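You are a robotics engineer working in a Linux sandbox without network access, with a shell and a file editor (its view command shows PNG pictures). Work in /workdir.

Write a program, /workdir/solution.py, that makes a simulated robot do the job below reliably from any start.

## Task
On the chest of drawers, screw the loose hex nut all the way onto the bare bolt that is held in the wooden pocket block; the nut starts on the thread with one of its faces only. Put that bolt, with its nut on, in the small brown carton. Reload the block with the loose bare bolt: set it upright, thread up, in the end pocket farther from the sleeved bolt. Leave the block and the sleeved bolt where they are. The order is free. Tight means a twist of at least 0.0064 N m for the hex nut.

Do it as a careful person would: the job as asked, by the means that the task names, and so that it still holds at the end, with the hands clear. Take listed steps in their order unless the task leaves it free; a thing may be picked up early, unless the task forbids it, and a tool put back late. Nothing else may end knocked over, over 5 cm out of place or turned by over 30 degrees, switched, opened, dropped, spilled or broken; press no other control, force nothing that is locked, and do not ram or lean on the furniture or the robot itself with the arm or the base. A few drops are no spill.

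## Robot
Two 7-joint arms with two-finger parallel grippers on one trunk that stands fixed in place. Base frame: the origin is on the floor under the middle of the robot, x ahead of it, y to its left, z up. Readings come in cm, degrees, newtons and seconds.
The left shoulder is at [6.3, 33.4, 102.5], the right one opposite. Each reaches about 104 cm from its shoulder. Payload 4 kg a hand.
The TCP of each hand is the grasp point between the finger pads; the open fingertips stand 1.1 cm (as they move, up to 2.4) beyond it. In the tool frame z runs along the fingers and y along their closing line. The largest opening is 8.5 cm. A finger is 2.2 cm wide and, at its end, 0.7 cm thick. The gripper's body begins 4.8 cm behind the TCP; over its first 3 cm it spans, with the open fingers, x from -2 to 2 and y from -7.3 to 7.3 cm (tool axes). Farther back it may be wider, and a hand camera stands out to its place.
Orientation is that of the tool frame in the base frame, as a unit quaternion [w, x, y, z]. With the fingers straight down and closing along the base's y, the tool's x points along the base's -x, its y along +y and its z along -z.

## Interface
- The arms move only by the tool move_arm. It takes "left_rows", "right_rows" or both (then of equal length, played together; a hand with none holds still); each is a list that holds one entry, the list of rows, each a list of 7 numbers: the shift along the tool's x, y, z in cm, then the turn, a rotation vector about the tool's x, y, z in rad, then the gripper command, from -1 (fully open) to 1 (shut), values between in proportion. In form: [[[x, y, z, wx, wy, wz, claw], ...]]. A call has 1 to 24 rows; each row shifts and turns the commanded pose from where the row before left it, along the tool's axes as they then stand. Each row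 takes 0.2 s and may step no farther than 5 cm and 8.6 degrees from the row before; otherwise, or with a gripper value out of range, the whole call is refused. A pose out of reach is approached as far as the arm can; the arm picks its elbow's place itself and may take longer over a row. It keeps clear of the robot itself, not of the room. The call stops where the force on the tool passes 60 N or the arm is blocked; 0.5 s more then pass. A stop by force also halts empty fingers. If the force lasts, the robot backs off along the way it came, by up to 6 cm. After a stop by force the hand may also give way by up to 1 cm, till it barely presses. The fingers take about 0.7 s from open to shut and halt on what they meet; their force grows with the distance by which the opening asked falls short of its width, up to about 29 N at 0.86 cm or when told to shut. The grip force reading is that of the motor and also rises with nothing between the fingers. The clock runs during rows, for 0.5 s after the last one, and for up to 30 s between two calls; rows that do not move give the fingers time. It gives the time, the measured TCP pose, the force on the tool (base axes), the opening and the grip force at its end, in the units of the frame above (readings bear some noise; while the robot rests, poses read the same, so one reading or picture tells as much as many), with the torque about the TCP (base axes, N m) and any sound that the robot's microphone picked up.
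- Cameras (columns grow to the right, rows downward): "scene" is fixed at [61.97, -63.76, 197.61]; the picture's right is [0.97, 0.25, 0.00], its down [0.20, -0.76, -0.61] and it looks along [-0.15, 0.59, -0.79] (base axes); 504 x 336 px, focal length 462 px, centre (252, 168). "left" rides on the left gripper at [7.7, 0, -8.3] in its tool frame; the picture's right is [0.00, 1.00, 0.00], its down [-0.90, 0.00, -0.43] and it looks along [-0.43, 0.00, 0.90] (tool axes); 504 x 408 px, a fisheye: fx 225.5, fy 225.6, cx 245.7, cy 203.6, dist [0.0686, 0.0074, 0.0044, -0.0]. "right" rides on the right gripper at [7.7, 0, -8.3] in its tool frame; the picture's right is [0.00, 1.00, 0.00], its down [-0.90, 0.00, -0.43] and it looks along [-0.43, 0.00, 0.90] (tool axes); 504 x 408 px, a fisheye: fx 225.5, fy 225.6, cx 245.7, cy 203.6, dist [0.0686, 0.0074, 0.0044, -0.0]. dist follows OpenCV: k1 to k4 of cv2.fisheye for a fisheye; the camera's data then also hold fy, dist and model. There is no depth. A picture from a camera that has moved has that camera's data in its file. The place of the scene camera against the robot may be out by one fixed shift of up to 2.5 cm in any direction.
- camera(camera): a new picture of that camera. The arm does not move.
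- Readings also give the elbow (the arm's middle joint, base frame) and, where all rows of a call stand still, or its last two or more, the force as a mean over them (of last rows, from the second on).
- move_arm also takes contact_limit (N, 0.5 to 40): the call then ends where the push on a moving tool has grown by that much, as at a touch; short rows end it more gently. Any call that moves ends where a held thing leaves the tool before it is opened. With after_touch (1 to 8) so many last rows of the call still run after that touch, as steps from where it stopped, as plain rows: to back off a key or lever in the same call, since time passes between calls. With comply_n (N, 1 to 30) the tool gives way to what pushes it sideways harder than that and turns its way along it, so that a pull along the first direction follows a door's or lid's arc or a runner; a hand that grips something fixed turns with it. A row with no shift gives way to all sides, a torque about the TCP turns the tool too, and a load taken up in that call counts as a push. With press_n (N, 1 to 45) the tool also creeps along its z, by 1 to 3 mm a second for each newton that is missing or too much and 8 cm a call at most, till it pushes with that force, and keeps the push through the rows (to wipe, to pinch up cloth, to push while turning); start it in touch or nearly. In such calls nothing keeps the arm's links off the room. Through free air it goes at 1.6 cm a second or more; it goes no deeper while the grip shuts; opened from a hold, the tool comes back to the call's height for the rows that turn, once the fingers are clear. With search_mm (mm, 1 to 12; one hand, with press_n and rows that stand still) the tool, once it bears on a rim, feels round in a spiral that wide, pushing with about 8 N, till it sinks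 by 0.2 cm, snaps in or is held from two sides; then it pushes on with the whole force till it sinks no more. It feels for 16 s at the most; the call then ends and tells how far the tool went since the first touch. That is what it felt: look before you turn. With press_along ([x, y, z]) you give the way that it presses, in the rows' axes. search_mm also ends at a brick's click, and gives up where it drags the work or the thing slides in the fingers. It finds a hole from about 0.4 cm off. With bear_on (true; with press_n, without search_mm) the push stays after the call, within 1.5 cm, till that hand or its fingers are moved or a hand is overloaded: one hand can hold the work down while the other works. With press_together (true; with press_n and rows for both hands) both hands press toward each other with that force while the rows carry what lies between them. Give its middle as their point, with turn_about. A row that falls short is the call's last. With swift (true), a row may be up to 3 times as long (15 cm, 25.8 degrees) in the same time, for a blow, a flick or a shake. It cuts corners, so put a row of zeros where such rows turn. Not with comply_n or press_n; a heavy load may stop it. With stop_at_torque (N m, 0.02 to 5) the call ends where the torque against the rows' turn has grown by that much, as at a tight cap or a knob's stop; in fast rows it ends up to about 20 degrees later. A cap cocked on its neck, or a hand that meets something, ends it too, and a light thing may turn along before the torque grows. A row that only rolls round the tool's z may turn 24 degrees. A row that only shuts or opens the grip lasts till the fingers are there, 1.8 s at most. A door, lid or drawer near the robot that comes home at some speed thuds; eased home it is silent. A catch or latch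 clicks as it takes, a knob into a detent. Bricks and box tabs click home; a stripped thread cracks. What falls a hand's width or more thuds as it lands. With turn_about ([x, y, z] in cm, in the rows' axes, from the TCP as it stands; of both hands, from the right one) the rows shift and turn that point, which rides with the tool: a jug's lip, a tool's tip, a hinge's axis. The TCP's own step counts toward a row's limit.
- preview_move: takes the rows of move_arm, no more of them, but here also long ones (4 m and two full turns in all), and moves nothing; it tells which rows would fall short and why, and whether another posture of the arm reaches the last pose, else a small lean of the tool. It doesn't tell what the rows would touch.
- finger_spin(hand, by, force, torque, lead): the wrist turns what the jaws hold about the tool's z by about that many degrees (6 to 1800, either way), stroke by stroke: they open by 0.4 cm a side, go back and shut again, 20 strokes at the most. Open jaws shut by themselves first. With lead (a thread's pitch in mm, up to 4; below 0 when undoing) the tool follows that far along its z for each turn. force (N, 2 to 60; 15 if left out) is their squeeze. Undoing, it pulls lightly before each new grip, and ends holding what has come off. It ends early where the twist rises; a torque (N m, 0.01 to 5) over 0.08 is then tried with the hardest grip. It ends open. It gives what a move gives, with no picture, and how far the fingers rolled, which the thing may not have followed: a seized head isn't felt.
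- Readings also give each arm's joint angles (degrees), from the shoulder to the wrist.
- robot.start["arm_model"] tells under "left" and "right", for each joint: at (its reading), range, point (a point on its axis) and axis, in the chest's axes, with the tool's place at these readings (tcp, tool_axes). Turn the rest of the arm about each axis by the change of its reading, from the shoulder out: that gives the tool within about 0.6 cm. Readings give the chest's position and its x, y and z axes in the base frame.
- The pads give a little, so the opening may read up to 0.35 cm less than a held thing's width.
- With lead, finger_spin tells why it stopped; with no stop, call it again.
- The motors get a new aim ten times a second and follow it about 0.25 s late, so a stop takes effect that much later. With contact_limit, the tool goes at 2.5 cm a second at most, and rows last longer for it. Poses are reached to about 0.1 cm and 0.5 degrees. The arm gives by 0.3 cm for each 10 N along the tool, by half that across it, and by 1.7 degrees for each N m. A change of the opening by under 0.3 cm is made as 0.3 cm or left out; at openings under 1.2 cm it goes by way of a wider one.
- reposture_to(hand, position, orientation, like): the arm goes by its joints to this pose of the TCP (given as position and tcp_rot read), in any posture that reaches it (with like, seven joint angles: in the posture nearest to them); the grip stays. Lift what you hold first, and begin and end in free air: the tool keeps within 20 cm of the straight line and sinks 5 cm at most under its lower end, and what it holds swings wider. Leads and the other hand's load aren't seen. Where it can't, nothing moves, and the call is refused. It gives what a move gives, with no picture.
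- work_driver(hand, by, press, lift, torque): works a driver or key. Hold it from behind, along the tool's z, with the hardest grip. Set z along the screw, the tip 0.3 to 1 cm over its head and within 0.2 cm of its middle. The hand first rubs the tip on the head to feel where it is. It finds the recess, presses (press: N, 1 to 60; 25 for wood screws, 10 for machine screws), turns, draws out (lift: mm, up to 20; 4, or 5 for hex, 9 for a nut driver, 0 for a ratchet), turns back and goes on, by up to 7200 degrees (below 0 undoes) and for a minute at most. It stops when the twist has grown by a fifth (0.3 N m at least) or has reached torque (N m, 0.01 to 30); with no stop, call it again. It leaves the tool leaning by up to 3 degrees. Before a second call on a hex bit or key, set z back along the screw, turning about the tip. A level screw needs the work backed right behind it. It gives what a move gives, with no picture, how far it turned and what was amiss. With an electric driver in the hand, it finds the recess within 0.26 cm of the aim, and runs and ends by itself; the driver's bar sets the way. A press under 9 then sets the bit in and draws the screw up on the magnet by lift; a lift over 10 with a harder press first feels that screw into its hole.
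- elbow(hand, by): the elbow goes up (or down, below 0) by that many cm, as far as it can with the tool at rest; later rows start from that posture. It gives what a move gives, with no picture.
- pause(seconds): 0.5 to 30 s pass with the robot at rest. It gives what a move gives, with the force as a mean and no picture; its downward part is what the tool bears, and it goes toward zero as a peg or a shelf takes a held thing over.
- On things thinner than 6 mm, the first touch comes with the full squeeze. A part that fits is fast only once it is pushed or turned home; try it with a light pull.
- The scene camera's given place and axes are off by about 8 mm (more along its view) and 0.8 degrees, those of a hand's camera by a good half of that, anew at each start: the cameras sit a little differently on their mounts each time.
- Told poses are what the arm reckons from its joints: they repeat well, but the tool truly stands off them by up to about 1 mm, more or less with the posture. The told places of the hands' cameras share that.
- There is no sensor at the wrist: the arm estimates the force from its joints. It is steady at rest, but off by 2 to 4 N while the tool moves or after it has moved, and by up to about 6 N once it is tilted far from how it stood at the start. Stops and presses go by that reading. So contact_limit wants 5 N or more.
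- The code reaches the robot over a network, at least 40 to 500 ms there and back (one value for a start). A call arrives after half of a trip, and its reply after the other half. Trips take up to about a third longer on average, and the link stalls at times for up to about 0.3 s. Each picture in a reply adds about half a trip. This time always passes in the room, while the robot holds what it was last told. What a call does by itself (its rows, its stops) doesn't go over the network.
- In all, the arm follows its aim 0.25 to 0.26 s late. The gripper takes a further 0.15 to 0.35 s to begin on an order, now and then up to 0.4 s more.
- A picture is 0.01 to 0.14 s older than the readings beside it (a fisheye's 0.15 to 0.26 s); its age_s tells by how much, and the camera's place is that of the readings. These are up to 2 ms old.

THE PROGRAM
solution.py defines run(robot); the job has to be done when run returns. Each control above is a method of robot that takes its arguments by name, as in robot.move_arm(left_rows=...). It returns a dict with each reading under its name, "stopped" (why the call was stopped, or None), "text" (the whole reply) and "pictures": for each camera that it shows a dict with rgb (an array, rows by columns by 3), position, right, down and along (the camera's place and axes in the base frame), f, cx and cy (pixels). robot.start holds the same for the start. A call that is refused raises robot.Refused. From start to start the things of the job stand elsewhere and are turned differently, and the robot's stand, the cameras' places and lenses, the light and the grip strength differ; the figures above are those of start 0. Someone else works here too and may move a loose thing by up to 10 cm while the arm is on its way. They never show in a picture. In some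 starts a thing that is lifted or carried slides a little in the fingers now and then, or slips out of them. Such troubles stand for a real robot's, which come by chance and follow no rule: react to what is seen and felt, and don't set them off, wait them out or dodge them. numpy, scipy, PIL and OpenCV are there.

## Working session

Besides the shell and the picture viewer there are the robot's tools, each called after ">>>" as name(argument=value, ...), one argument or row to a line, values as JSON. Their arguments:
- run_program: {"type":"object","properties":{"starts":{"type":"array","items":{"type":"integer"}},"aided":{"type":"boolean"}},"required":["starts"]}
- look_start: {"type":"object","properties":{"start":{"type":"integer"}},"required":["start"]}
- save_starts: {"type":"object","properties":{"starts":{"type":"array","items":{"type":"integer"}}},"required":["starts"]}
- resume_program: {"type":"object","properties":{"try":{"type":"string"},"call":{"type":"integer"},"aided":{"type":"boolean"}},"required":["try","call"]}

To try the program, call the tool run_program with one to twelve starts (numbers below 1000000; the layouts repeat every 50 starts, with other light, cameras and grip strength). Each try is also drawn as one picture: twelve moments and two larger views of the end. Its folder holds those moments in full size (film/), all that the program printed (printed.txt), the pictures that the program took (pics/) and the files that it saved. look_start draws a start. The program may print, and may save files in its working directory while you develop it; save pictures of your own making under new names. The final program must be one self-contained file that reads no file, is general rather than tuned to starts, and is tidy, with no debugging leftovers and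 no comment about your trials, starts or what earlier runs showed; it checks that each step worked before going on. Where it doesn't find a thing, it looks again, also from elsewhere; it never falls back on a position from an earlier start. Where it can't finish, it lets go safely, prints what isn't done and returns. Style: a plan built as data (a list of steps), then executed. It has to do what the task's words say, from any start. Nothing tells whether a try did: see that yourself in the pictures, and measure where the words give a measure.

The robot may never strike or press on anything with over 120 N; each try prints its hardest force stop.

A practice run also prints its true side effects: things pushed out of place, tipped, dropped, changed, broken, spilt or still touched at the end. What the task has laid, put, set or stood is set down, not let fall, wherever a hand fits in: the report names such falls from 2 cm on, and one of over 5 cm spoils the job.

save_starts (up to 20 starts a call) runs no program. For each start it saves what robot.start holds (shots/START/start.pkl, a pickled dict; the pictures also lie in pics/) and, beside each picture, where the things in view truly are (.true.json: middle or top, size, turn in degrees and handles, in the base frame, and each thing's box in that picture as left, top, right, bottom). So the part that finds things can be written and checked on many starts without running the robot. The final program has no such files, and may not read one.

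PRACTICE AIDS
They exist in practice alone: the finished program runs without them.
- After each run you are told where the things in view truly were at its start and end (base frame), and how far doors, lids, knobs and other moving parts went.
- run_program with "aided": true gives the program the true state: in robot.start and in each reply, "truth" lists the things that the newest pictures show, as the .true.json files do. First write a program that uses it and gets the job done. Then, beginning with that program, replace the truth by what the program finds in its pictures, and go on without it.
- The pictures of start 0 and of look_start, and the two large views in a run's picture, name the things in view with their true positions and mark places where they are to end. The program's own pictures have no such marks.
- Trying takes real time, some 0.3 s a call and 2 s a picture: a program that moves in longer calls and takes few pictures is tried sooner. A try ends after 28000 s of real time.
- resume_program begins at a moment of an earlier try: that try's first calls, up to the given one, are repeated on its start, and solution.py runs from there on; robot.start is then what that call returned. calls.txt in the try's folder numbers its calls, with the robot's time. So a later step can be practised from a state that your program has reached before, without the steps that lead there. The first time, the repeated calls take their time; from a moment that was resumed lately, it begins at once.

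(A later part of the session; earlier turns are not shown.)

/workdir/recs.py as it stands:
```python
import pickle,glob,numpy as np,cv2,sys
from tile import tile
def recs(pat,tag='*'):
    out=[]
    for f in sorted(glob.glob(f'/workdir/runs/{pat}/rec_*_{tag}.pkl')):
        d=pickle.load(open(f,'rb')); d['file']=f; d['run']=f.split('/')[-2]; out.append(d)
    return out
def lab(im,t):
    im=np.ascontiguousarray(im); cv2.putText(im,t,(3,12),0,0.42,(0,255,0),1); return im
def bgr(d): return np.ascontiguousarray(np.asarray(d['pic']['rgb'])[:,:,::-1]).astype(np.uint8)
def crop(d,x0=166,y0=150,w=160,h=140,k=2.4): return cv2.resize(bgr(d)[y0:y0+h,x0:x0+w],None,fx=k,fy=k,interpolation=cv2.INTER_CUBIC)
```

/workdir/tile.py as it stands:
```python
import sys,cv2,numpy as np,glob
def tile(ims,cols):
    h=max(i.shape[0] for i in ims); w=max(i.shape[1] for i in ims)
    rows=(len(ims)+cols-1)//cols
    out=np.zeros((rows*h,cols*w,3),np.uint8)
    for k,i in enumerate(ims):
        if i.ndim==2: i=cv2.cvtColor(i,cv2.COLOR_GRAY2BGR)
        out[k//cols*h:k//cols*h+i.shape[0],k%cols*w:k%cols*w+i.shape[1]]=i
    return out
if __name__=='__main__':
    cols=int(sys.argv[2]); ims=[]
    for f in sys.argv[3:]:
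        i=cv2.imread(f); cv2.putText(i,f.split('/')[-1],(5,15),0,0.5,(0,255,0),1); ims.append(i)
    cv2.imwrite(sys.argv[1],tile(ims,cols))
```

>>> run_program(
  starts=[53,57,61,66,69,72,78,83,84,88,95,99],
  aided=true,
)

```text
start 53: the program ran to its end; ended at 80 s after 45 calls; force stops 0; side effects: none; picture: runs/015_start53/film.png
truly, at the start (base frame, cm): cone bolt middle [71.8, -10.9, 99.4], turned 135.0 degrees; small carton middle [63.6, 24.7, 97.5], turned -15.0 degrees; cone bolt middle [66.0, -20.1, 95.5], turned -45.0 degrees; first pocket of the block top [71.8, -10.9, 96.2], turned 135.0 degrees; flat washer middle [61.2, -0.3, 102.1], turned -165.0 degrees; expansion sleeve middle [61.2, -0.3, 99.5], turned -165.0 degrees; pocket block middle [62.9, -2.1, 96.2], turned 135.0 degrees
truly, at the end (base frame, cm): cone bolt middle [71.8, -10.9, 99.4], turned 133.0 degrees; small carton middle [63.6, 24.7, 97.5], turned -15.0 degrees; cone bolt middle [66.0, -20.1, 95.5], turned -45.0 degrees; first pocket of the block top [71.8, -10.9, 96.2], turned 135.0 degrees; hex nut middle [71.8, -10.9, 102.9], turned -171.0 degrees; flat washer middle [61.2, -0.3, 102.0], turned -165.0 degrees; expansion sleeve middle [61.2, -0.3, 99.5], turned -165.0 degrees; sleeved and washered bolt middle [61.2, -0.3, 99.4], turned -165.0 degrees; pocket block middle [63.0, -2.1, 96.2], turned 135.0 degrees; desk fan cord middle [93.7, 0.6, 96.7]; desk fan plug middle [91.1, 13.3, 109.0], turned -45.0 degrees; desk fan speed dial middle [90.8, -24.9, 99.7], turned to 0.0 degrees (shut 0.0, open 120.0); top chest drawer middle [74.8, -10.0, 81.0], slid to 0.0 (shut 0.0, open 34.3); desk fan middle [96.6, -20.9, 114.9], turned -55.0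 degrees; desk fan vanes middle [93.2, -23.3, 121.5], turned to 0.0 degrees (shut 0.0, open 180.0)
truly, parts that move: top chest drawer slides from 0 (shut) to 343 (open) mm: 0 at the start, 0 to 0 on the way, 0 at the end; desk fan speed dial turns from 0 (shut) to 120 (open) degrees: 0 at the start, 0 to 0 on the way, 0 at the end; desk fan vanes turns from 0 (shut) to 180 (open) degrees: 0 at the start, 0 to 0 on the way, 0 at the end; second chest drawer slides from 0 (shut) to 343 (open) mm: 0 at the start, 0 to 0 on the way, 0 at the end

start 57: the program ran to its end; ended at 189 s after 109 calls; force stops 0; side effects: none; picture: runs/015_start57/film.png
truly, at the start (base frame, cm): cone bolt middle [68.2, -7.4, 99.4], turned 135.0 degrees; small carton middle [70.1, 23.3, 97.5], turned 98.0 degrees; cone bolt middle [62.5, -16.5, 95.5], turned -45.0 degrees; first pocket of the block top [68.2, -7.4, 96.2], turned 135.0 degrees; flat washer middle [57.6, 3.2, 102.1], turned -165.0 degrees; expansion sleeve middle [57.6, 3.2, 99.5], turned -165.0 degrees; pocket block middle [59.4, 1.4, 96.2], turned 135.0 degrees; hex nut middle [70.0, 5.0, 95.3], turned 45.0 degrees
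truly, at the end (base frame, cm): cone bolt middle [70.1, 23.4, 96.0], turned -82.0 degrees; small carton middle [70.1, 23.3, 97.5], turned 98.0 degrees; cone bolt middle [68.5, -7.4, 99.4], turned 90.0 degrees; first pocket of the block top [68.4, -7.4, 96.2], turned 135.0 degrees; flat washer middle [57.8, 3.2, 102.0], turned -165.0 degrees; expansion sleeve middle [57.8, 3.2, 99.5], turned -165.0 degrees; sleeved and washered bolt middle [57.8, 3.2, 99.4], turned -165.0 degrees; pocket block middle [59.5, 1.4, 96.2], turned 135.0 degrees; desk fan speed dial middle [87.3, -21.4, 99.7], turned to 0.0 degrees (shut 0.0, open 120.0); desk fan vanes middle [89.6, -19.8, 121.5], turned to 0.0 degrees (shut 0.0, open 180.0); desk fan middle [93.0, -17.4, 114.9], turned -55.0 degrees; top chest drawer middle [71.3, -6.5, 81.0], slid to 0.0 (shut 0.0, open 34.3); desk fan cord middle [90.2, 4.1, 96.7]; desk fan plug middle [87.5, 16.9, 109.0], turned -45.0 degrees; hex nut middle [66.8, 23.0, 96.1], turned 95.0 degrees
truly, parts that move: top chest drawer slides from 0 (shut) to 343 (open) mm: 0 at the start, 0 to 0 on the way, 0 at the end; desk fan speed dial turns from 0 (shut) to 120 (open) degrees: 0 at the start, 0 to 0 on the way, 0 at the end; desk fan vanes turns from 0 (shut) to 180 (open) degrees: 0 at the start, 0 to 0 on the way, 0 at the end; second chest drawer slides from 0 (shut) to 343 (open) mm: 0 at the start, 0 to 0 on the way, 0 at the end

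start 61: the program ran to its end; ended at 176 s after 111 calls; force stops 0; side effects: none; picture: runs/015_start61/film.png
truly, at the start (base frame, cm): cone bolt middle [68.2, -14.5, 99.4], turned 135.0 degrees; small carton middle [55.1, 18.9, 97.5], turned 21.0 degrees; cone bolt middle [62.5, -23.6, 95.5], turned -45.0 degrees; first pocket of the block top [68.2, -14.5, 96.2], turned 135.0 degrees; flat washer middle [57.6, -3.9, 102.1], turned -165.0 degrees; expansion sleeve middle [57.6, -3.9, 99.5], turned -165.0 degrees; pocket block middle [59.4, -5.6, 96.2], turned 135.0 degrees; hex nut middle [70.0, -2.1, 95.3], turned 45.0 degrees
truly, at the end (base frame, cm): cone bolt middle [55.2, 19.2, 96.0], turned -67.0 degrees; small carton middle [55.1, 18.9, 97.5], turned 21.0 degrees; cone bolt middle [68.2, -13.9, 99.4], turned 90.0 degrees; first pocket of the block top [68.2, -13.9, 96.2], turned 136.0 degrees; flat washer middle [57.5, -3.4, 102.0], turned -164.0 degrees; expansion sleeve middle [57.5, -3.4, 99.5], turned -164.0 degrees; sleeved and washered bolt middle [57.5, -3.4, 99.4], turned -164.0 degrees; pocket block middle [59.2, -5.2, 96.2], turned 136.0 degrees; desk fan speed dial middle [87.3, -28.5, 99.7], turned to 0.0 degrees (shut 0.0, open 120.0); desk fan vanes middle [89.6, -26.8, 121.5], turned to 0.0 degrees (shut 0.0, open 180.0); hex nut middle [52.0, 18.0, 96.1], turned 109.0 degrees; desk fan middle [93.0, -24.5, 114.9], turned -55.0 degrees; top chest drawer middle [71.3, -13.6, 81.0], slid to 0.0 (shut 0.0, open 34.3); desk fan cord middle [90.2, -3.0, 96.7]; desk fan plug middle [87.5, 9.8, 109.0], turned -45.0 degrees
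truly, parts that move: top chest drawer slides from 0 (shut) to 343 (open) mm: 0 at the start, 0 to 0 on the way, 0 at the end; desk fan speed dial turns from 0 (shut) to 120 (open) degrees: 0 at the start, 0 to 0 on the way, 0 at the end; desk fan vanes turns from 0 (shut) to 180 (open) degrees: 0 at the start, 0 to 0 on the way, 0 at the end; second chest drawer slides from 0 (shut) to 343 (open) mm: 0 at the start, 0 to 0 on the way, 0 at the end

start 66: the program ran to its end; ended at 94 s after 49 calls; force stops 0; side effects: none; picture: runs/015_start66/film.png
truly, at the start (base frame, cm): cone bolt middle [71.8, -11.0, 99.4], turned 135.0 degrees; small carton middle [63.0, 19.6, 97.5], turned 91.0 degrees; cone bolt middle [66.0, -20.1, 95.5], turned -45.0 degrees; first pocket of the block top [71.8, -11.0, 96.2], turned 135.0 degrees; expansion sleeve middle [61.2, -0.4, 99.5], turned -165.0 degrees; pocket block middle [62.9, -2.1, 96.2], turned 135.0 degrees
truly, at the end (base frame, cm): cone bolt middle [71.8, -11.0, 99.4], turned 138.0 degrees; small carton middle [63.0, 19.6, 97.5], turned 91.0 degrees; cone bolt middle [66.0, -20.1, 95.5], turned -45.0 degrees; first pocket of the block top [71.8, -11.0, 96.2], turned 135.0 degrees; hex nut middle [71.8, -11.0, 102.8], turned -171.0 degrees; flat washer middle [61.2, -0.4, 102.0], turned -165.0 degrees; expansion sleeve middle [61.2, -0.4, 99.5], turned -165.0 degrees; pocket block middle [62.9, -2.1, 96.2], turned 135.0 degrees; desk fan cord middle [93.7, 0.6, 96.7]; desk fan speed dial middle [90.8, -25.0, 99.7], turned to 0.0 degrees (shut 0.0, open 120.0); desk fan plug middle [91.1, 13.3, 109.0], turned -45.0 degrees; top chest drawer middle [74.8, -10.1, 81.0], slid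 to 0.0 (shut 0.0, open 34.3); desk fan middle [96.6, -20.9, 114.9], turned -55.0 degrees; desk fan vanes middle [93.2, -23.3, 121.5], turned to 0.0 degrees (shut 0.0, open 180.0)
truly, parts that move: top chest drawer slides from 0 (shut) to 343 (open) mm: 0 at the start, 0 to 0 on the way, 0 at the end; desk fan speed dial turns from 0 (shut) to 120 (open) degrees: 0 at the start, 0 to 0 on the way, 0 at the end; desk fan vanes turns from 0 (shut) to 180 (open) degrees: 0 at the start, 0 to 0 on the way, 0 at the end; second chest drawer slides from 0 (shut) to 343 (open) mm: 0 at the start, 0 to 0 on the way, 0 at the end

start 69: the program ran to its end; ended at 180 s after 115 calls; force stops 0; side effects: none; picture: runs/015_start69/film.png
truly, at the start (base frame, cm): cone bolt middle [61.2, -14.5, 99.4], turned 135.0 degrees; small carton middle [65.5, 15.1, 97.5], turned 139.0 degrees; cone bolt middle [55.4, -23.6, 95.5], turned -45.0 degrees; first pocket of the block top [61.2, -14.5, 96.2], turned 135.0 degrees; flat washer middle [50.6, -3.9, 102.1], turned -165.0 degrees; expansion sleeve middle [50.6, -3.9, 99.5], turned -165.0 degrees; sleeved and washered bolt middle [50.6, -3.9, 99.4], turned -165.0 degrees; pocket block middle [52.3, -5.6, 96.2], turned 135.0 degrees; hex nut middle [62.9, -2.1, 95.3], turned 45.0 degrees
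truly, at the end (base frame, cm): cone bolt middle [65.8, 15.2, 96.0], turned -129.0 degrees; small carton middle [65.5, 15.1, 97.5], turned 139.0 degrees; cone bolt middle [59.5, -12.3, 97.8], turned 41.0 degrees; first pocket of the block top [61.2, -14.4, 96.2], turned 135.0 degrees; flat washer middle [50.6, -3.8, 102.0], turned -165.0 degrees; expansion sleeve middle [50.6, -3.8, 99.5], turned -165.0 degrees; sleeved and washered bolt middle [50.6, -3.8, 99.4], turned -165.0 degrees; pocket block middle [52.3, -5.6, 96.2], turned 135.0 degrees; desk fan vanes middle [82.6, -26.8, 121.5], turned to 0.0 degrees (shut 0.0, open 180.0); desk fan speed dial middle [80.2, -28.5, 99.7], turned to 0.0 degrees (shut 0.0, open 120.0); desk fan middle [86.0, -24.5, 114.9], turned -55.0 degrees; top chest drawer middle [64.2, -13.6, 81.0], slid to 0.0 (shut 0.0, open 34.3); desk fan cord middle [83.1, -3.0, 96.7]; desk fan plug middle [80.5, 9.8, 109.0], turned -45.0 degrees; hex nut middle [63.3, 17.4, 96.1], turned 47.0 degrees
truly, parts that move: top chest drawer slides from 0 (shut) to 343 (open) mm: 0 at the start, 0 to 0 on the way, 0 at the end; desk fan speed dial turns from 0 (shut) to 120 (open) degrees: 0 at the start, 0 to 0 on the way, 0 at the end; desk fan vanes turns from 0 (shut) to 180 (open) degrees: 0 at the start, 0 to 0 on the way, 0 at the end; second chest drawer slides from 0 (shut) to 343 (open) mm: 0 at the start, 0 to 0 on the way, 0 at the end

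start 72: the program ran to its end; ended at 193 s after 107 calls; force stops 0; side effects: none; picture: runs/015_start72/film.png
truly, at the start (base frame, cm): cone bolt middle [61.2, -14.5, 99.4], turned 135.0 degrees; small carton middle [65.5, 11.2, 97.5], turned 43.0 degrees; cone bolt middle [55.4, -23.6, 95.5], turned -45.0 degrees; first pocket of the block top [61.2, -14.5, 96.2], turned 135.0 degrees; flat washer middle [50.6, -3.9, 102.1], turned -165.0 degrees; expansion sleeve middle [50.6, -3.9, 99.5], turned -165.0 degrees; sleeved and washered bolt middle [50.6, -3.9, 99.4], turned -165.0 degrees; pocket block middle [52.3, -5.7, 96.2], turned 135.0 degrees; hex nut middle [62.9, -2.1, 95.3], turned 45.0 degrees; desk fan vanes middle [82.6, -26.9, 121.5], turned to 0.0 degrees (shut 0.0, open 180.0)
truly, at the end (base frame, cm): cone bolt middle [65.8, 11.3, 96.0], turned -136.0 degrees; small carton middle [65.5, 11.2, 97.5], turned 43.0 degrees; cone bolt middle [61.3, -14.6, 99.4], turned 92.0 degrees; first pocket of the block top [61.2, -14.6, 96.2], turned 135.0 degrees; flat washer middle [50.6, -3.9, 102.0], turned -165.0 degrees; expansion sleeve middle [50.6, -3.9, 99.5], turned -165.0 degrees; sleeved and washered bolt middle [50.6, -3.9, 99.4], turned -165.0 degrees; pocket block middle [52.3, -5.7, 96.2], turned 135.0 degrees; desk fan speed dial middle [80.2, -28.5, 99.7], turned to 0.0 degrees (shut 0.0, open 120.0); desk fan vanes middle [82.6, -26.9, 121.5], turned to 0.0 degrees (shut 0.0, open 180.0); desk fan middle [86.0, -24.5, 114.9], turned -55.0 degrees; top chest drawer middle [64.2, -13.6, 81.0], slid to 0.0 (shut 0.0, open 34.3); desk fan cord middle [83.1, -3.0, 96.7]; desk fan plug middle [80.5, 9.8, 109.0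], turned -45.0 degrees; hex nut middle [63.6, 13.9, 96.1], turned 40.0 degrees
truly, parts that move: desk fan vanes turns from 0 (shut) to 180 (open) degrees: 0 at the start, 0 to 0 on the way, 0 at the end; top chest drawer slides from 0 (shut) to 343 (open) mm: 0 at the start, 0 to 0 on the way, 0 at the end; desk fan speed dial turns from 0 (shut) to 120 (open) degrees: 0 at the start, 0 to 0 on the way, 0 at the end; second chest drawer slides from 0 (shut) to 343 (open) mm: 0 at the start, 0 to 0 on the way, 0 at the end

start 78: the program ran to its end; ended at 173 s after 110 calls; force stops 0; side effects: none; picture: runs/015_start78/film.png
truly, at the start (base frame, cm): cone bolt middle [61.2, -7.4, 99.4], turned 135.0 degrees; small carton middle [57.6, 14.5, 97.5], turned -150.0 degrees; cone bolt middle [55.4, -16.5, 95.5], turned -45.0 degrees; first pocket of the block top [61.2, -7.4, 96.2], turned 135.0 degrees; flat washer middle [50.6, 3.2, 102.1], turned -165.0 degrees; expansion sleeve middle [50.6, 3.2, 99.5], turned -165.0 degrees; pocket block middle [52.3, 1.4, 96.2], turned 135.0 degrees; hex nut middle [62.9, 5.0, 95.3], turned 45.0 degrees
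truly, at the end (base frame, cm): cone bolt middle [57.5, 14.7, 96.0], turned -60.0 degrees; small carton middle [57.6, 14.5, 97.5], turned -150.0 degrees; cone bolt middle [61.0, -7.0, 99.4], turned 90.0 degrees; first pocket of the block top [61.0, -7.1, 96.2], turned 135.0 degrees; flat washer middle [50.3, 3.5, 102.0], turned -165.0 degrees; expansion sleeve middle [50.3, 3.5, 99.5], turned -165.0 degrees; sleeved and washered bolt middle [50.3, 3.5, 99.4], turned -165.0 degrees; pocket block middle [52.1, 1.7, 96.2], turned 135.0 degrees; desk fan speed dial middle [80.2, -21.4, 99.7], turned to 0.0 degrees (shut 0.0, open 120.0); hex nut middle [54.6, 13.0, 96.1], turned 117.0 degrees; desk fan vanes middle [82.6, -19.8, 121.5], turned to 0.0 degrees (shut 0.0, open 180.0); desk fan middle [86.0, -17.4, 114.9], turned -55.0 degrees; top chest drawer middle [64.2, -6.5, 81.0], slid to 0.0 (shut 0.0, open 34.3); desk fan cord middle [83.1, 4.1, 96.7]; desk fan plug middle [80.5, 16.9, 109.0], turned -45.0 degrees
truly, parts that move: desk fan vanes turns from 0 (shut) to 180 (open) degrees: 0 at the start, 0 to 0 on the way, 0 at the end; desk fan speed dial turns from 0 (shut) to 120 (open) degrees: 0 at the start, 0 to 0 on the way, 0 at the end; top chest drawer slides from 0 (shut) to 343 (open) mm: 0 at the start, 0 to 0 on the way, 0 at the end; second chest drawer slides from 0 (shut) to 343 (open) mm: 0 at the start, 0 to 0 on the way, 0 at the end

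start 83: the program ran to its end; ended at 178 s after 97 calls; force stops 0; side effects: none; picture: runs/015_start83/film.png
truly, at the start (base frame, cm): cone bolt middle [64.7, -10.9, 99.4], turned 135.0 degrees; small carton middle [66.4, 20.4, 97.5], turned 5.0 degrees; cone bolt middle [59.0, -20.1, 95.5], turned -45.0 degrees; first pocket of the block top [64.7, -10.9, 96.2], turned 135.0 degrees; flat washer middle [54.1, -0.3, 102.1], turned -165.0 degrees; expansion sleeve middle [54.1, -0.3, 99.5], turned -165.0 degrees; pocket block middle [55.9, -2.1, 96.2], turned 135.0 degrees; hex nut middle [66.5, 1.4, 95.3], turned 45.0 degrees
truly, at the end (base frame, cm): cone bolt middle [66.5, 20.6, 96.0], turned -84.0 degrees; small carton middle [66.4, 20.4, 97.5], turned 5.0 degrees; cone bolt middle [64.6, -10.9, 99.4], turned 95.0 degrees; first pocket of the block top [64.6, -11.0, 96.2], turned 135.0 degrees; flat washer middle [54.0, -0.3, 102.0], turned -165.0 degrees; expansion sleeve middle [54.0, -0.3, 99.5], turned -165.0 degrees; sleeved and washered bolt middle [54.0, -0.3, 99.4], turned -165.0 degrees; pocket block middle [55.8, -2.1, 96.2], turned 135.0 degrees; desk fan speed dial middle [83.8, -24.9, 99.7], turned to 0.0 degrees (shut 0.0, open 120.0); desk fan vanes middle [86.1, -23.3, 121.5], turned to 0.0 degrees (shut 0.0, open 180.0); desk fan middle [89.5, -20.9, 114.9], turned -55.0 degrees; top chest drawer middle [67.7, -10.0, 81.0], slid to 0.0 (shut 0.0, open 34.3); desk fan cord middle [86.7, 0.6, 96.7]; desk fan plug middle [84.0, 13.3, 109.0], turned -45.0 degrees; hex nut middle [63.1, 20.4, 96.1], turned 92.0 degrees
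truly, parts that move: top chest drawer slides from 0 (shut) to 343 (open) mm: 0 at the start, 0 to 0 on the way, 0 at the end; desk fan speed dial turns from 0 (shut) to 120 (open) degrees: 0 at the start, 0 to 0 on the way, 0 at the end; desk fan vanes turns from 0 (shut) to 180 (open) degrees: 0 at the start, 0 to 0 on the way, 0 at the end; second chest drawer slides from 0 (shut) to 343 (open) mm: 0 at the start, 0 to 0 on the way, 0 at the end

start 84: the program ran to its end; ended at 178 s after 105 calls; force stops 0; side effects: none; picture: runs/015_start84/film.png
truly, at the start (base frame, cm): cone bolt middle [68.2, -7.4, 99.4], turned 135.0 degrees; small carton middle [74.7, 16.5, 97.5], turned -40.0 degrees; cone bolt middle [62.5, -16.5, 95.5], turned -45.0 degrees; first pocket of the block top [68.2, -7.4, 96.2], turned 135.0 degrees; flat washer middle [57.6, 3.2, 102.1], turned -165.0 degrees; expansion sleeve middle [57.6, 3.2, 99.5], turned -165.0 degrees; pocket block middle [59.4, 1.4, 96.2], turned 135.0 degrees; hex nut middle [70.0, 5.0, 95.3], turned 45.0 degrees
truly, at the end (base frame, cm): cone bolt middle [74.8, 16.5, 96.0], turned -129.0 degrees; small carton middle [74.7, 16.5, 97.5], turned -40.0 degrees; cone bolt middle [67.7, -4.5, 97.8], turned 10.0 degrees; first pocket of the block top [68.3, -7.3, 96.2], turned 135.0 degrees; flat washer middle [57.7, 3.2, 102.0], turned -165.0 degrees; expansion sleeve middle [57.7, 3.2, 99.5], turned -165.0 degrees; sleeved and washered bolt middle [57.7, 3.2, 99.4], turned -165.0 degrees; pocket block middle [59.4, 1.5, 96.2], turned 135.0 degrees; desk fan vanes middle [89.6, -19.8, 121.5], turned to 0.0 degrees (shut 0.0, open 180.0); desk fan speed dial middle [87.3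, -21.4, 99.7], turned to 0.0 degrees (shut 0.0, open 120.0); desk fan middle [93.0, -17.4, 114.9], turned -55.0 degrees; top chest drawer middle [71.3, -6.5, 81.0], slid to 0.0 (shut 0.0, open 34.3); desk fan cord middle [90.2, 4.1, 96.7]; hex nut middle [72.2, 18.8, 96.1], turned 48.0 degrees; desk fan plug middle [87.5, 16.9, 109.0], turned -45.0 degrees
truly, parts that move: top chest drawer slides from 0 (shut) to 343 (open) mm: 0 at the start, 0 to 0 on the way, 0 at the end; desk fan speed dial turns from 0 (shut) to 120 (open) degrees: 0 at the start, 0 to 0 on the way, 0 at the end; desk fan vanes turns from 0 (shut) to 180 (open) degrees: 0 at the start, 0 to 0 on the way, 0 at the end; second chest drawer slides from 0 (shut) to 343 (open) mm: 0 at the start, 0 to 0 on the way, 0 at the end

start 88: the program ran to its end; ended at 209 s after 100 calls; force stops 0; side effects: none; picture: runs/015_start88/film.png
truly, at the start (base frame, cm): cone bolt middle [68.2, -7.4, 99.4], turned 135.0 degrees; small carton middle [58.1, 27.7, 97.5], turned 102.0 degrees; cone bolt middle [62.5, -16.5, 95.5], turned -45.0 degrees; first pocket of the block top [68.2, -7.4, 96.2], turned 135.0 degrees; flat washer middle [57.6, 3.2, 102.1], turned -165.0 degrees; expansion sleeve middle [57.6, 3.2, 99.5], turned -165.0 degrees; pocket block middle [59.4, 1.4, 96.2], turned 135.0 degrees; hex nut middle [70.0, 5.0, 95.3], turned 45.0 degrees
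truly, at the end (base frame, cm): cone bolt middle [58.2, 27.4, 96.0], turned -72.0 degrees; small carton middle [58.1, 27.7, 97.5], turned 102.0 degrees; cone bolt middle [68.1, -7.1, 99.4], turned 90.0 degrees; first pocket of the block top [68.2, -7.2, 96.2], turned 135.0 degrees; flat washer middle [57.5, 3.4, 102.0], turned -165.0 degrees; expansion sleeve middle [57.5, 3.4, 99.5], turned -165.0 degrees; sleeved and washered bolt middle [57.5, 3.4, 99.4], turned -165.0 degrees; pocket block middle [59.3, 1.6, 96.2], turned 135.0 degrees; desk fan speed dial middle [87.3, -21.4, 99.7], turned to 0.0 degrees (shut 0.0, open 120.0); desk fan vanes middle [89.6, -19.8, 121.5], turned to 0.0 degrees (shut 0.0, open 180.0); hex nut middle [54.9, 26.5, 96.1], turned 103.0 degrees; desk fan middle [93.0, -17.4, 114.9], turned -55.0 degrees; top chest drawer middle [71.3, -6.5, 81.0], slid to 0.0 (shut 0.0, open 34.3); desk fan cord middle [90.2, 4.1, 96.7]; desk fan plug middle [87.5, 16.9, 109.0], turned -45.0 degrees
truly, parts that move: top chest drawer slides from 0 (shut) to 343 (open) mm: 0 at the start, 0 to 0 on the way, 0 at the end; desk fan speed dial turns from 0 (shut) to 120 (open) degrees: 0 at the start, 0 to 0 on the way, 0 at the end; desk fan vanes turns from 0 (shut) to 180 (open) degrees: 0 at the start, 0 to 0 on the way, 0 at the end; second chest drawer slides from 0 (shut) to 343 (open) mm: 0 at the start, 0 to 0 on the way, 0 at the end

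start 95: the program ran to its end; ended at 90 s after 48 calls; force stops 0; side effects: none; picture: runs/015_start95/film.png
truly, at the start (base frame, cm): cone bolt middle [71.8, -10.9, 99.4], turned 135.0 degrees; small carton middle [75.4, 18.8, 97.5], turned -96.0 degrees; cone bolt middle [66.0, -20.1, 95.5], turned -45.0 degrees; first pocket of the block top [71.8, -10.9, 96.2], turned 135.0 degrees; flat washer middle [61.2, -0.3, 102.1], turned -165.0 degrees; expansion sleeve middle [61.2, -0.3, 99.5], turned -165.0 degrees; pocket block middle [62.9, -2.1, 96.2], turned 135.0 degrees
truly, at the end (base frame, cm): cone bolt middle [71.8, -10.8, 99.4], turned 135.0 degrees; small carton middle [75.4, 18.8, 97.5], turned -96.0 degrees; cone bolt middle [66.0, -20.1, 95.5], turned -45.0 degrees; first pocket of the block top [71.8, -10.9, 96.2], turned 135.0 degrees; hex nut middle [71.8, -10.8, 102.9], turned -171.0 degrees; flat washer middle [61.1, -0.3, 102.0], turned -165.0 degrees; expansion sleeve middle [61.1, -0.3, 99.5], turned -165.0 degrees; sleeved and washered bolt middle [61.1, -0.3, 99.4], turned -165.0 degrees; pocket block middle [62.9, -2.0, 96.2], turned 135.0 degrees; desk fan cord middle [93.7, 0.6, 96.7]; desk fan speed dial middle [90.8, -24.9, 99.7], turned to 0.0 degrees (shut 0.0, open 120.0); top chest drawer middle [74.8, -10.0, 81.0], slid to 0.0 (shut 0.0, open 34.3); desk fan plug middle [91.1, 13.3, 109.0], turned -45.0 degrees; desk fan middle [96.6, -20.9, 114.9], turned -55.0 degrees; desk fan vanes middle [93.2, -23.3, 121.5], turned to 0.0 degrees (shut 0.0, open 180.0)
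truly, parts that move: top chest drawer slides from 0 (shut) to 343 (open) mm: 0 at the start, 0 to 0 on the way, 0 at the end; desk fan speed dial turns from 0 (shut) to 120 (open) degrees: 0 at the start, 0 to 0 on the way, 0 at the end; desk fan vanes turns from 0 (shut) to 180 (open) degrees: 0 at the start, 0 to 0 on the way, 0 at the end; second chest drawer slides from 0 (shut) to 343 (open) mm: 0 at the start, 0 to 0 on the way, 0 at the end

start 99: the program ran to its end; ended at 199 s after 112 calls; force stops 0; side effects: none; picture: runs/015_start99/film.png
truly, at the start (base frame, cm): cone bolt middle [68.2, -7.4, 99.4], turned 135.0 degrees; small carton middle [70.6, 21.7, 97.5], turned 115.0 degrees; cone bolt middle [62.5, -16.5, 95.5], turned -45.0 degrees; first pocket of the block top [68.2, -7.4, 96.2], turned 135.0 degrees; flat washer middle [57.6, 3.2, 102.1], turned -165.0 degrees; expansion sleeve middle [57.6, 3.2, 99.5], turned -165.0 degrees; pocket block middle [59.4, 1.4, 96.2], turned 135.0 degrees; hex nut middle [70.0, 5.0, 95.3], turned 45.0 degrees
truly, at the end (base frame, cm): cone bolt middle [70.7, 21.6, 96.0], turned -60.0 degrees; small carton middle [70.6, 21.7, 97.5], turned 115.0 degrees; cone bolt middle [68.7, -7.3, 99.4], turned 94.0 degrees; first pocket of the block top [68.7, -7.3, 96.2], turned 136.0 degrees; flat washer middle [58.0, 3.1, 102.0], turned -164.0 degrees; expansion sleeve middle [58.0, 3.1, 99.5], turned -164.0 degrees; sleeved and washered bolt middle [58.0, 3.1, 99.4], turned -164.0 degrees; pocket block middle [59.7, 1.4, 96.2], turned 136.0 degrees; desk fan speed dial middle [87.3, -21.4, 99.7], turned to 0.0 degrees (shut 0.0, open 120.0); desk fan vanes middle [89.6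, -19.8, 121.5], turned to 0.0 degrees (shut 0.0, open 180.0); desk fan middle [93.0, -17.4, 114.9], turned -55.0 degrees; top chest drawer middle [71.3, -6.5, 81.0], slid to 0.0 (shut 0.0, open 34.3); desk fan cord middle [90.2, 4.1, 96.7]; hex nut middle [67.7, 20.1, 96.1], turned 116.0 degrees; desk fan plug middle [87.5, 16.9, 109.0], turned -45.0 degrees
truly, parts that move: top chest drawer slides from 0 (shut) to 343 (open) mm: 0 at the start, 0 to 0 on the way, 0 at the end; desk fan speed dial turns from 0 (shut) to 120 (open) degrees: 0 at the start, 0 to 0 on the way, 0 at the end; desk fan vanes turns from 0 (shut) to 180 (open) degrees: 0 at the start, 0 to 0 on the way, 0 at the end; second chest drawer slides from 0 (shut) to 343 (open) mm: 0 at the start, 0 to 0 on the way, 0 at the end
```

```bash
cd /workdir; for d in runs/015_*; do echo "== $d"; grep -E "offsets|^poke|^pushed|^leanpoke|^done|TROUBLE|LOST|NOT" $d/log.txt | sed -E "s/real=[0-9]* //; s/ J=\[[^]]*\]//; s/\['stopped.*//; s/pocket block/P/; s/t=[0-9.]+ //" | cut -c1-200; done
```

```text
== runs/015_start53
offsets 0.1 0.16599634869232466
TROUBLE the right arm fell 44.2 cm short
== runs/015_start57
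offsets 0.1 0.2140441501417199
poke True dz=0.03 err=[0. 0. 0.] F=[-0.9  1.1 -0.6] gap=0.75 [('L', [68.1, -7.4, 101.0], 90.0, 1), ('P', [59.4, 1.4, 96.2], 135.0, 0)] 
pushed err=[-0.1  -0.03  0.08] F=[-3.5 -1.   0.1] gap=0.75 [('L', [69.8, -7.4, 100.5], 90.0, 25), ('P', [59.4, 1.4, 96.2], 135.0, 0)] 
leanpoke True dz=-1.13 err=[0. 0. 0.] F=[-0.7  1.9  1.6] gap=0.75 [('L', [68.5, -7.4, 99.5], 90.0, 1), ('P', [59.5, 1.4, 96.2], 135.0, 0)] 
done err=[0.01 0.01 0.03] F=[-1.   1.2 -1.1] gap=2.64 [('L', [68.5, -7.4, 99.4], 90.0, 0), ('P', [59.5, 1.4, 96.2], 135.0, 0)] 
== runs/015_start61
offsets 0.1 0.1284190665116844
poke True dz=-0.03 err=[0. 0. 0.] F=[-2.8  0.7  2.1] gap=0.78 [('L', [68.3, -14.2, 101.1], 90.0, 1), ('P', [59.4, -5.5, 96.2], 135.0, 0)] 
pushed err=[ 0.06 -0.13 -0.07] F=[-1.5 -2.   1.8] gap=0.78 [('L', [68.3, -12.5, 100.4], 91.0, 26), ('P', [59.4, -5.3, 96.2], 136.0, 0)] 
leanpoke False dz=-1.17 err=[ 0.02 -0.04  0.38] F=[-3.1  0.7  7.1] gap=0.78 [('L', [68.2, -13.8, 99.5], 91.0, 1), ('P', [59.2, -5.2, 96.2], 136.0, 0)] 
done err=[ 0.02 -0.05 -0.33] F=[-2.1  0.2  1.3] gap=2.64 [('L', [68.2, -13.9, 99.4], 90.0, 0), ('P', [59.2, -5.2, 96.2], 136.0, 0)] 
== runs/015_start66
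offsets 0.0 0.20819930612723675
TROUBLE the right arm fell 44.2 cm short
== runs/015_start69
offsets 0.0 0.17455309329055146
poke True dz=0.10 err=[0. 0. 0.] F=[-1.9  1.5  2.4] gap=0.76 [('L', [61.1, -14.5, 101.0], 90.0, 0), ('P', [52.3, -5.6, 96.2], 135.0, 0)] 
pushed err=[0.02 0.03 0.09] F=[-1.5  2.2  2.1] gap=0.76 [('L', [62.8, -14.6, 100.6], 90.0, 27), ('P', [52.3, -5.6, 96.2], 135.0, 0)] 
leanpoke True dz=0.00 err=[0. 0. 0.] F=[-0.9  2.1  2.6] gap=0.76 [('L', [61.5, -14.7, 100.7], 91.0, 2), ('P', [52.3, -5.6, 96.2], 135.0, 0)] 
done err=[-0.    0.07  0.04] F=[-0.7  0.9  0.8] gap=2.64 [('L', [59.5, -12.3, 97.8], 41.0, 90), ('P', [52.3, -5.6, 96.2], 135.0, 0)] 
== runs/015_start72
offsets 0.0 0.20000548714797994
poke True dz=-0.01 err=[0. 0. 0.] F=[0.  0.2 3.3] gap=0.76 [('L', [60.9, -14.5, 101.1], 92.0, 1), ('P', [52.3, -5.7, 96.2], 135.0, 0)] 
pushed err=[0.05 0.03 0.02] F=[-2.9  1.5  1.5] gap=0.76 [('L', [62.8, -14.5, 100.5], 91.0, 28), ('P', [52.3, -5.7, 96.2], 135.0, 0)] 
leanpoke True dz=-1.18 err=[0. 0. 0.] F=[0.3 0.1 2.4] gap=0.76 [('L', [61.4, -14.6, 99.5], 92.0, 2), ('P', [52.3, -5.7, 96.2], 135.0, 0)] 
done err=[-0.04 -0.01 -0.06] F=[1.7 0.8 0.1] gap=2.56 [('L', [61.3, -14.6, 99.4], 92.0, 0), ('P', [52.3, -5.7, 96.2], 135.0, 0)] 
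== runs/015_start78
offsets 0.0 0.1353200204129211
poke True dz=-0.04 err=[0. 0. 0.] F=[-0.5  0.2  0.4] gap=0.75 [('L', [61.1, -7.4, 101.1], 90.0, 1), ('P', [52.3, 1.4, 96.2], 135.0, 0)] 
pushed err=[ 0.06 -0.05  0.08] F=[-0.2 -1.4  1.7] gap=0.75 [('L', [61.1, -5.7, 100.5], 90.0, 26), ('P', [52.3, 1.5, 96.2], 135.0, 0)] 
leanpoke False dz=-1.19 err=[0.02 0.09 0.36] F=[-1.4 -0.4  3.9] gap=0.75 [('L', [61.0, -6.9, 99.5], 90.0, 1), ('P', [52.1, 1.7, 96.2], 135.0, 0)] 
done err=[ 0.04 -0.07 -0.33] F=[-1.5 -0.8  0.9] gap=2.55 [('L', [61.0, -7.0, 99.4], 90.0, 0), ('P', [52.1, 1.7, 96.2], 135.0, 0)] 
== runs/015_start83
offsets 0.0 0.22208698699245022
poke True dz=-1.21 err=[0. 0. 0.] F=[ 1.2 -0.3  1. ] gap=0.76 [('L', [64.7, -11.1, 101.0], 95.0, 1), ('P', [55.8, -2.1, 96.2], 135.0, 0)] 
done err=[ 0.   -0.09 -0.04] F=[-0.2  0.7  0. ] gap=2.65 [('L', [64.6, -10.9, 99.4], 95.0, 0), ('P', [55.8, -2.1, 96.2], 135.0, 0)] 
== runs/015_start84
offsets 0.1 0.1548415549389469
poke True dz=-0.04 err=[0. 0. 0.] F=[-2.2  0.2  2.2] gap=0.76 [('L', [68.3, -7.3, 101.1], 89.0, 0), ('P', [59.4, 1.5, 96.2], 135.0, 0)] 
pushed err=[-0.02  0.06  0.1 ] F=[-2.6  0.2  1.7] gap=0.76 [('L', [70.1, -7.1, 100.5], 90.0, 28), ('P', [59.4, 1.5, 96.2], 135.0, 0)] 
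leanpoke True dz=-0.04 err=[0. 0. 0.] F=[-3.8  0.4  1.2] gap=0.76 [('L', [68.8, -7.2, 100.7], 90.0, 11), ('P', [59.4, 1.5, 96.2], 135.0, 0)] 
done err=[ 0.04 -0.01  0.08] F=[-2.5 -0.2  1. ] gap=2.56 [('L', [67.7, -4.5, 97.8], 10.0, 90), ('P', [59.4, 1.5, 96.2], 135.0, 0)] 
== runs/015_start88
offsets 0.1 0.14182490121361077
poke True dz=-1.12 err=[0. 0. 0.] F=[-2.  -0.2  1.8] gap=0.76 [('L', [68.1, -7.3, 101.0], 90.0, 2), ('P', [59.3, 1.6, 96.2], 135.0, 0)] 
done err=[-0.08 -0.01 -0.01] F=[-1.4 -1.   1.1] gap=2.63 [('L', [68.1, -7.1, 99.4], 90.0, 0), ('P', [59.3, 1.6, 96.2], 135.0, 0)] 
== runs/015_start95
offsets 0.1 0.1834965426229183
TROUBLE the right arm fell 44.3 cm short
== runs/015_start99
offsets 0.0 0.17337795712025822
poke True dz=-0.04 err=[0. 0. 0.] F=[ 1.5 -0.6  0. ] gap=0.76 [('L', [68.2, -7.2, 101.1], 95.0, 0), ('P', [59.3, 1.4, 96.2], 135.0, 0)] 
pushed err=[-0.04  0.08  0.04] F=[-2.8  1.3  0.2] gap=0.76 [('L', [70.1, -7.2, 100.4], 94.0, 26), ('P', [59.6, 1.5, 96.2], 136.0, 0)] 
leanpoke True dz=-1.19 err=[0. 0. 0.] F=[ 2.2 -0.4  1.4] gap=0.76 [('L', [68.7, -7.2, 99.5], 94.0, 1), ('P', [59.7, 1.4, 96.2], 136.0, 0)] 
done err=[-0.02 -0.   -0.03] F=[ 3.1 -0.6 -1. ] gap=2.64 [('L', [68.7, -7.3, 99.4], 94.0, 0), ('P', [59.7, 1.4, 96.2], 136.0, 0)] 
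```

```bash
cd /workdir; grep -hE "^\s+\* (small|pocket|hex nut \[[^]]*95\.3\].*95\.3\]|L \[[^]]*95\.5\].*95\.5\])" runs/01[345]_*/log.txt | head; python3 - <<'E'
from recs import *
import collections
R=recs('01[45]*'); print(len(R))
rel=collections.defaultdict(list)
for r in R:
    if r['gap']>1.5 or r['gap']<.5: continue
    n='hex nut' if r['gap']>1.1 else ('B' if r['side']=='left' else 'L')
    c=[t for t in r['truth'] if t['name']==('hex nut' if n=='hex nut' else 'cone bolt') and np.linalg.norm(t['centre']-r['tcp'])<6]
    if c: rel[r['run'],n].append((r['tag'],r['axes'].T@(c[0]['centre']-r['tcp'])))
for k,v in rel.items():
    A=np.array([x[1] for x in v]); d=np.linalg.norm(A-A[0],axis=1)
    if d.max()>.17: print(k,[(t,a.round(2).tolist()) for t,a in v])
print(len(rel))
E
```

```text
   * L [68.9, -17.4, 95.5] -28.0 92 -> [71.8, -18.7, 95.5] -17.0 92
   * pocket block [59.4, 1.4, 96.2] 135.0 0 -> [59.2, 1.7, 96.2] 135.0 0
512
('014_start1', 'B') [('shank_lifted', [-0.44, -0.07, 1.77]), ('carton_high', [-0.29, 0.07, 1.8]), ('carton_mid', [-0.24, 0.07, 1.74])]
('014_start24', 'B') [('shank_lifted', [-0.41, -0.1, 1.83]), ('carton_high', [-0.38, 0.03, 2.03]), ('carton_mid', [-0.4, 0.03, 1.94])]
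('014_start24', 'L') [('loose_lifted', [-0.65, 0.03, 2.37]), ('pocket_high', [-0.51, 0.01, 2.56]), ('pocket_side', [-0.48, 0.0, 2.52]), ('pocket_over', [-0.59, 0.03, 2.53])]
('014_start27', 'L') [('loose_lifted', [-0.59, -0.04, 2.41]), ('pocket_high', [-0.74, 0.09, 2.38]), ('pocket_side', [-0.68, 0.11, 2.43]), ('pocket_over', [-0.67, 0.12, 2.36])]
('014_start42', 'hex nut') [('nut_lifted', [-0.69, 0.1, 2.34]), ('bolt_back', [-0.7, 0.08, 2.36]), ('bolt_near', [-0.72, 0.09, 2.32]), ('over_bolt', [-0.69, 0.03, 2.35]), ('first', [-0.51, 0.02, 2.3]), ('lean', [-0.56, 0.02, 2.26])]
('015_start57', 'hex nut') [('nut_lifted', [-0.81, 0.12, 2.38]), ('bolt_back', [-0.78, 0.05, 2.28]), ('bolt_near', [-0.76, 0.0, 2.4]), ('over_bolt', [-0.81, 0.02, 2.3]), ('first', [-0.6, 0.04, 2.35]), ('lean', [-0.61, 0.01, 2.34])]
('015_start57', 'L') [('loose_lifted', [-0.73, 0.09, 2.32]), ('pocket_high', [-0.51, -0.1, 2.3]), ('pocket_side', [-0.58, -0.03, 2.32]), ('pocket_over', [-0.58, -0.12, 2.31]), ('lean_over', [-0.54, -0.1, 2.37]), ('lean_pushed', [-0.56, -0.09, 2.32]), ('lean_up', [-0.58, -0.1, 2.37]), ('lean_in', [-0.52, -0.09, 2.27])]
('015_start61', 'B') [('shank_lifted', [-0.47, -0.06, 1.87]), ('carton_high', [-0.43, 0.11, 1.95]), ('carton_mid', [-0.41, 0.03, 1.97])]
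('015_start61', 'L') [('loose_lifted', [-0.61, 0.01, 2.34]), ('pocket_high', [-0.74, -0.01, 2.39]), ('pocket_side', [-0.76, 0.01, 2.41]), ('pocket_over', [-0.79, -0.02, 2.44]), ('lean_over', [-0.72, 0.02, 2.37]), ('lean_pushed', [-0.8, 0.03, 2.36]), ('lean_up', [-0.8, -0.04, 2.38]), ('lean_in', [-0.76, 0.07, 2.36])]
('015_start69', 'B') [('shank_lifted', [-0.46, -0.05, 1.96]), ('carton_high', [-0.56, 0.04, 1.82]), ('carton_mid', [-0.52, -0.03, 1.85])]
('015_start69', 'L') [('loose_lifted', [-0.72, -0.01, 2.38]), ('pocket_high', [-0.66, -0.02, 2.43]), ('pocket_side', [-0.61, 0.01, 2.44]), ('pocket_over', [-0.59, 0.02, 2.47]), ('lean_over', [-0.57, 0.02, 2.53]), ('lean_pushed', [-0.57, 0.02, 2.4]), ('lean_up', [-0.63, -0.01, 2.45]), ('lean_in', [-0.59, -0.03, 2.4])]
('015_start72', 'hex nut') [('nut_lifted', [-0.67, -0.11, 2.31]), ('bolt_back', [-0.66, -0.05, 2.28]), ('bolt_near', [-0.67, -0.05, 2.3]), ('over_bolt', [-0.61, -0.04, 2.31]), ('first', [-0.71, 0.0, 2.24]), ('lean', [-0.64, 0.07, 2.29])]
('015_start78', 'L') [('loose_lifted', [-0.61, 0.1, 2.36]), ('pocket_high', [-0.45, -0.02, 2.53]), ('pocket_side', [-0.4, -0.02, 2.53]), ('pocket_over', [-0.47, -0.04, 2.56]), ('lean_over', [-0.39, -0.03, 2.47]), ('lean_pushed', [-0.44, -0.05, 2.55]), ('lean_up', [-0.41, 0.01, 2.54]), ('lean_in', [-0.48, 0.01, 2.48])]
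('015_start83', 'L') [('loose_lifted', [-0.72, -0.19, 2.31]), ('pocket_high', [-0.73, 0.14, 2.31]), ('pocket_side', [-0.72, 0.06, 2.3]), ('pocket_over', [-0.63, 0.1, 2.34])]
('015_start84', 'B') [('shank_lifted', [-0.36, 0.12, 1.81]), ('carton_high', [-0.42, -0.08, 1.88]), ('carton_mid', [-0.46, -0.1, 1.83])]
('015_start84', 'L') [('loose_lifted', [-0.68, 0.09, 2.4]), ('pocket_high', [-0.7, -0.07, 2.32]), ('pocket_side', [-0.65, 0.0, 2.33]), ('pocket_over', [-0.68, -0.05, 2.29]), ('lean_over', [-0.71, -0.05, 2.31]), ('lean_pushed', [-0.69, 0.0, 2.38]), ('lean_up', [-0.7, -0.1, 2.25]), ('lean_in', [-0.73, -0.1, 2.25])]
('015_start99', 'L') [('loose_lifted', [-0.73, 0.01, 2.37]), ('pocket_high', [-0.5, 0.04, 2.34]), ('pocket_side', [-0.43, 0.03, 2.35]), ('pocket_over', [-0.49, 0.06, 2.37]), ('lean_over', [-0.54, 0.02, 2.34]), ('lean_pushed', [-0.5, -0.06, 2.41]), ('lean_up', [-0.44, 0.0, 2.35]), ('lean_in', [-0.5, 0.06, 2.31])]
52
```

```bash
cd /workdir; python3 -c "
from recs import *
R=[r for r in recs('01[45]*','survey') if r['side']=='right'][:9]
cv2.imwrite('v/a.png',tile([lab(bgr(r)[:300],r['run']) for r in R],3))
R=recs('01[45]*','bolt_near')
cv2.imwrite('v/b.png',tile([lab(crop(r,196,190,100,90,3),r['run']) for r in R],5))
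"
```

```text
(no output)
```

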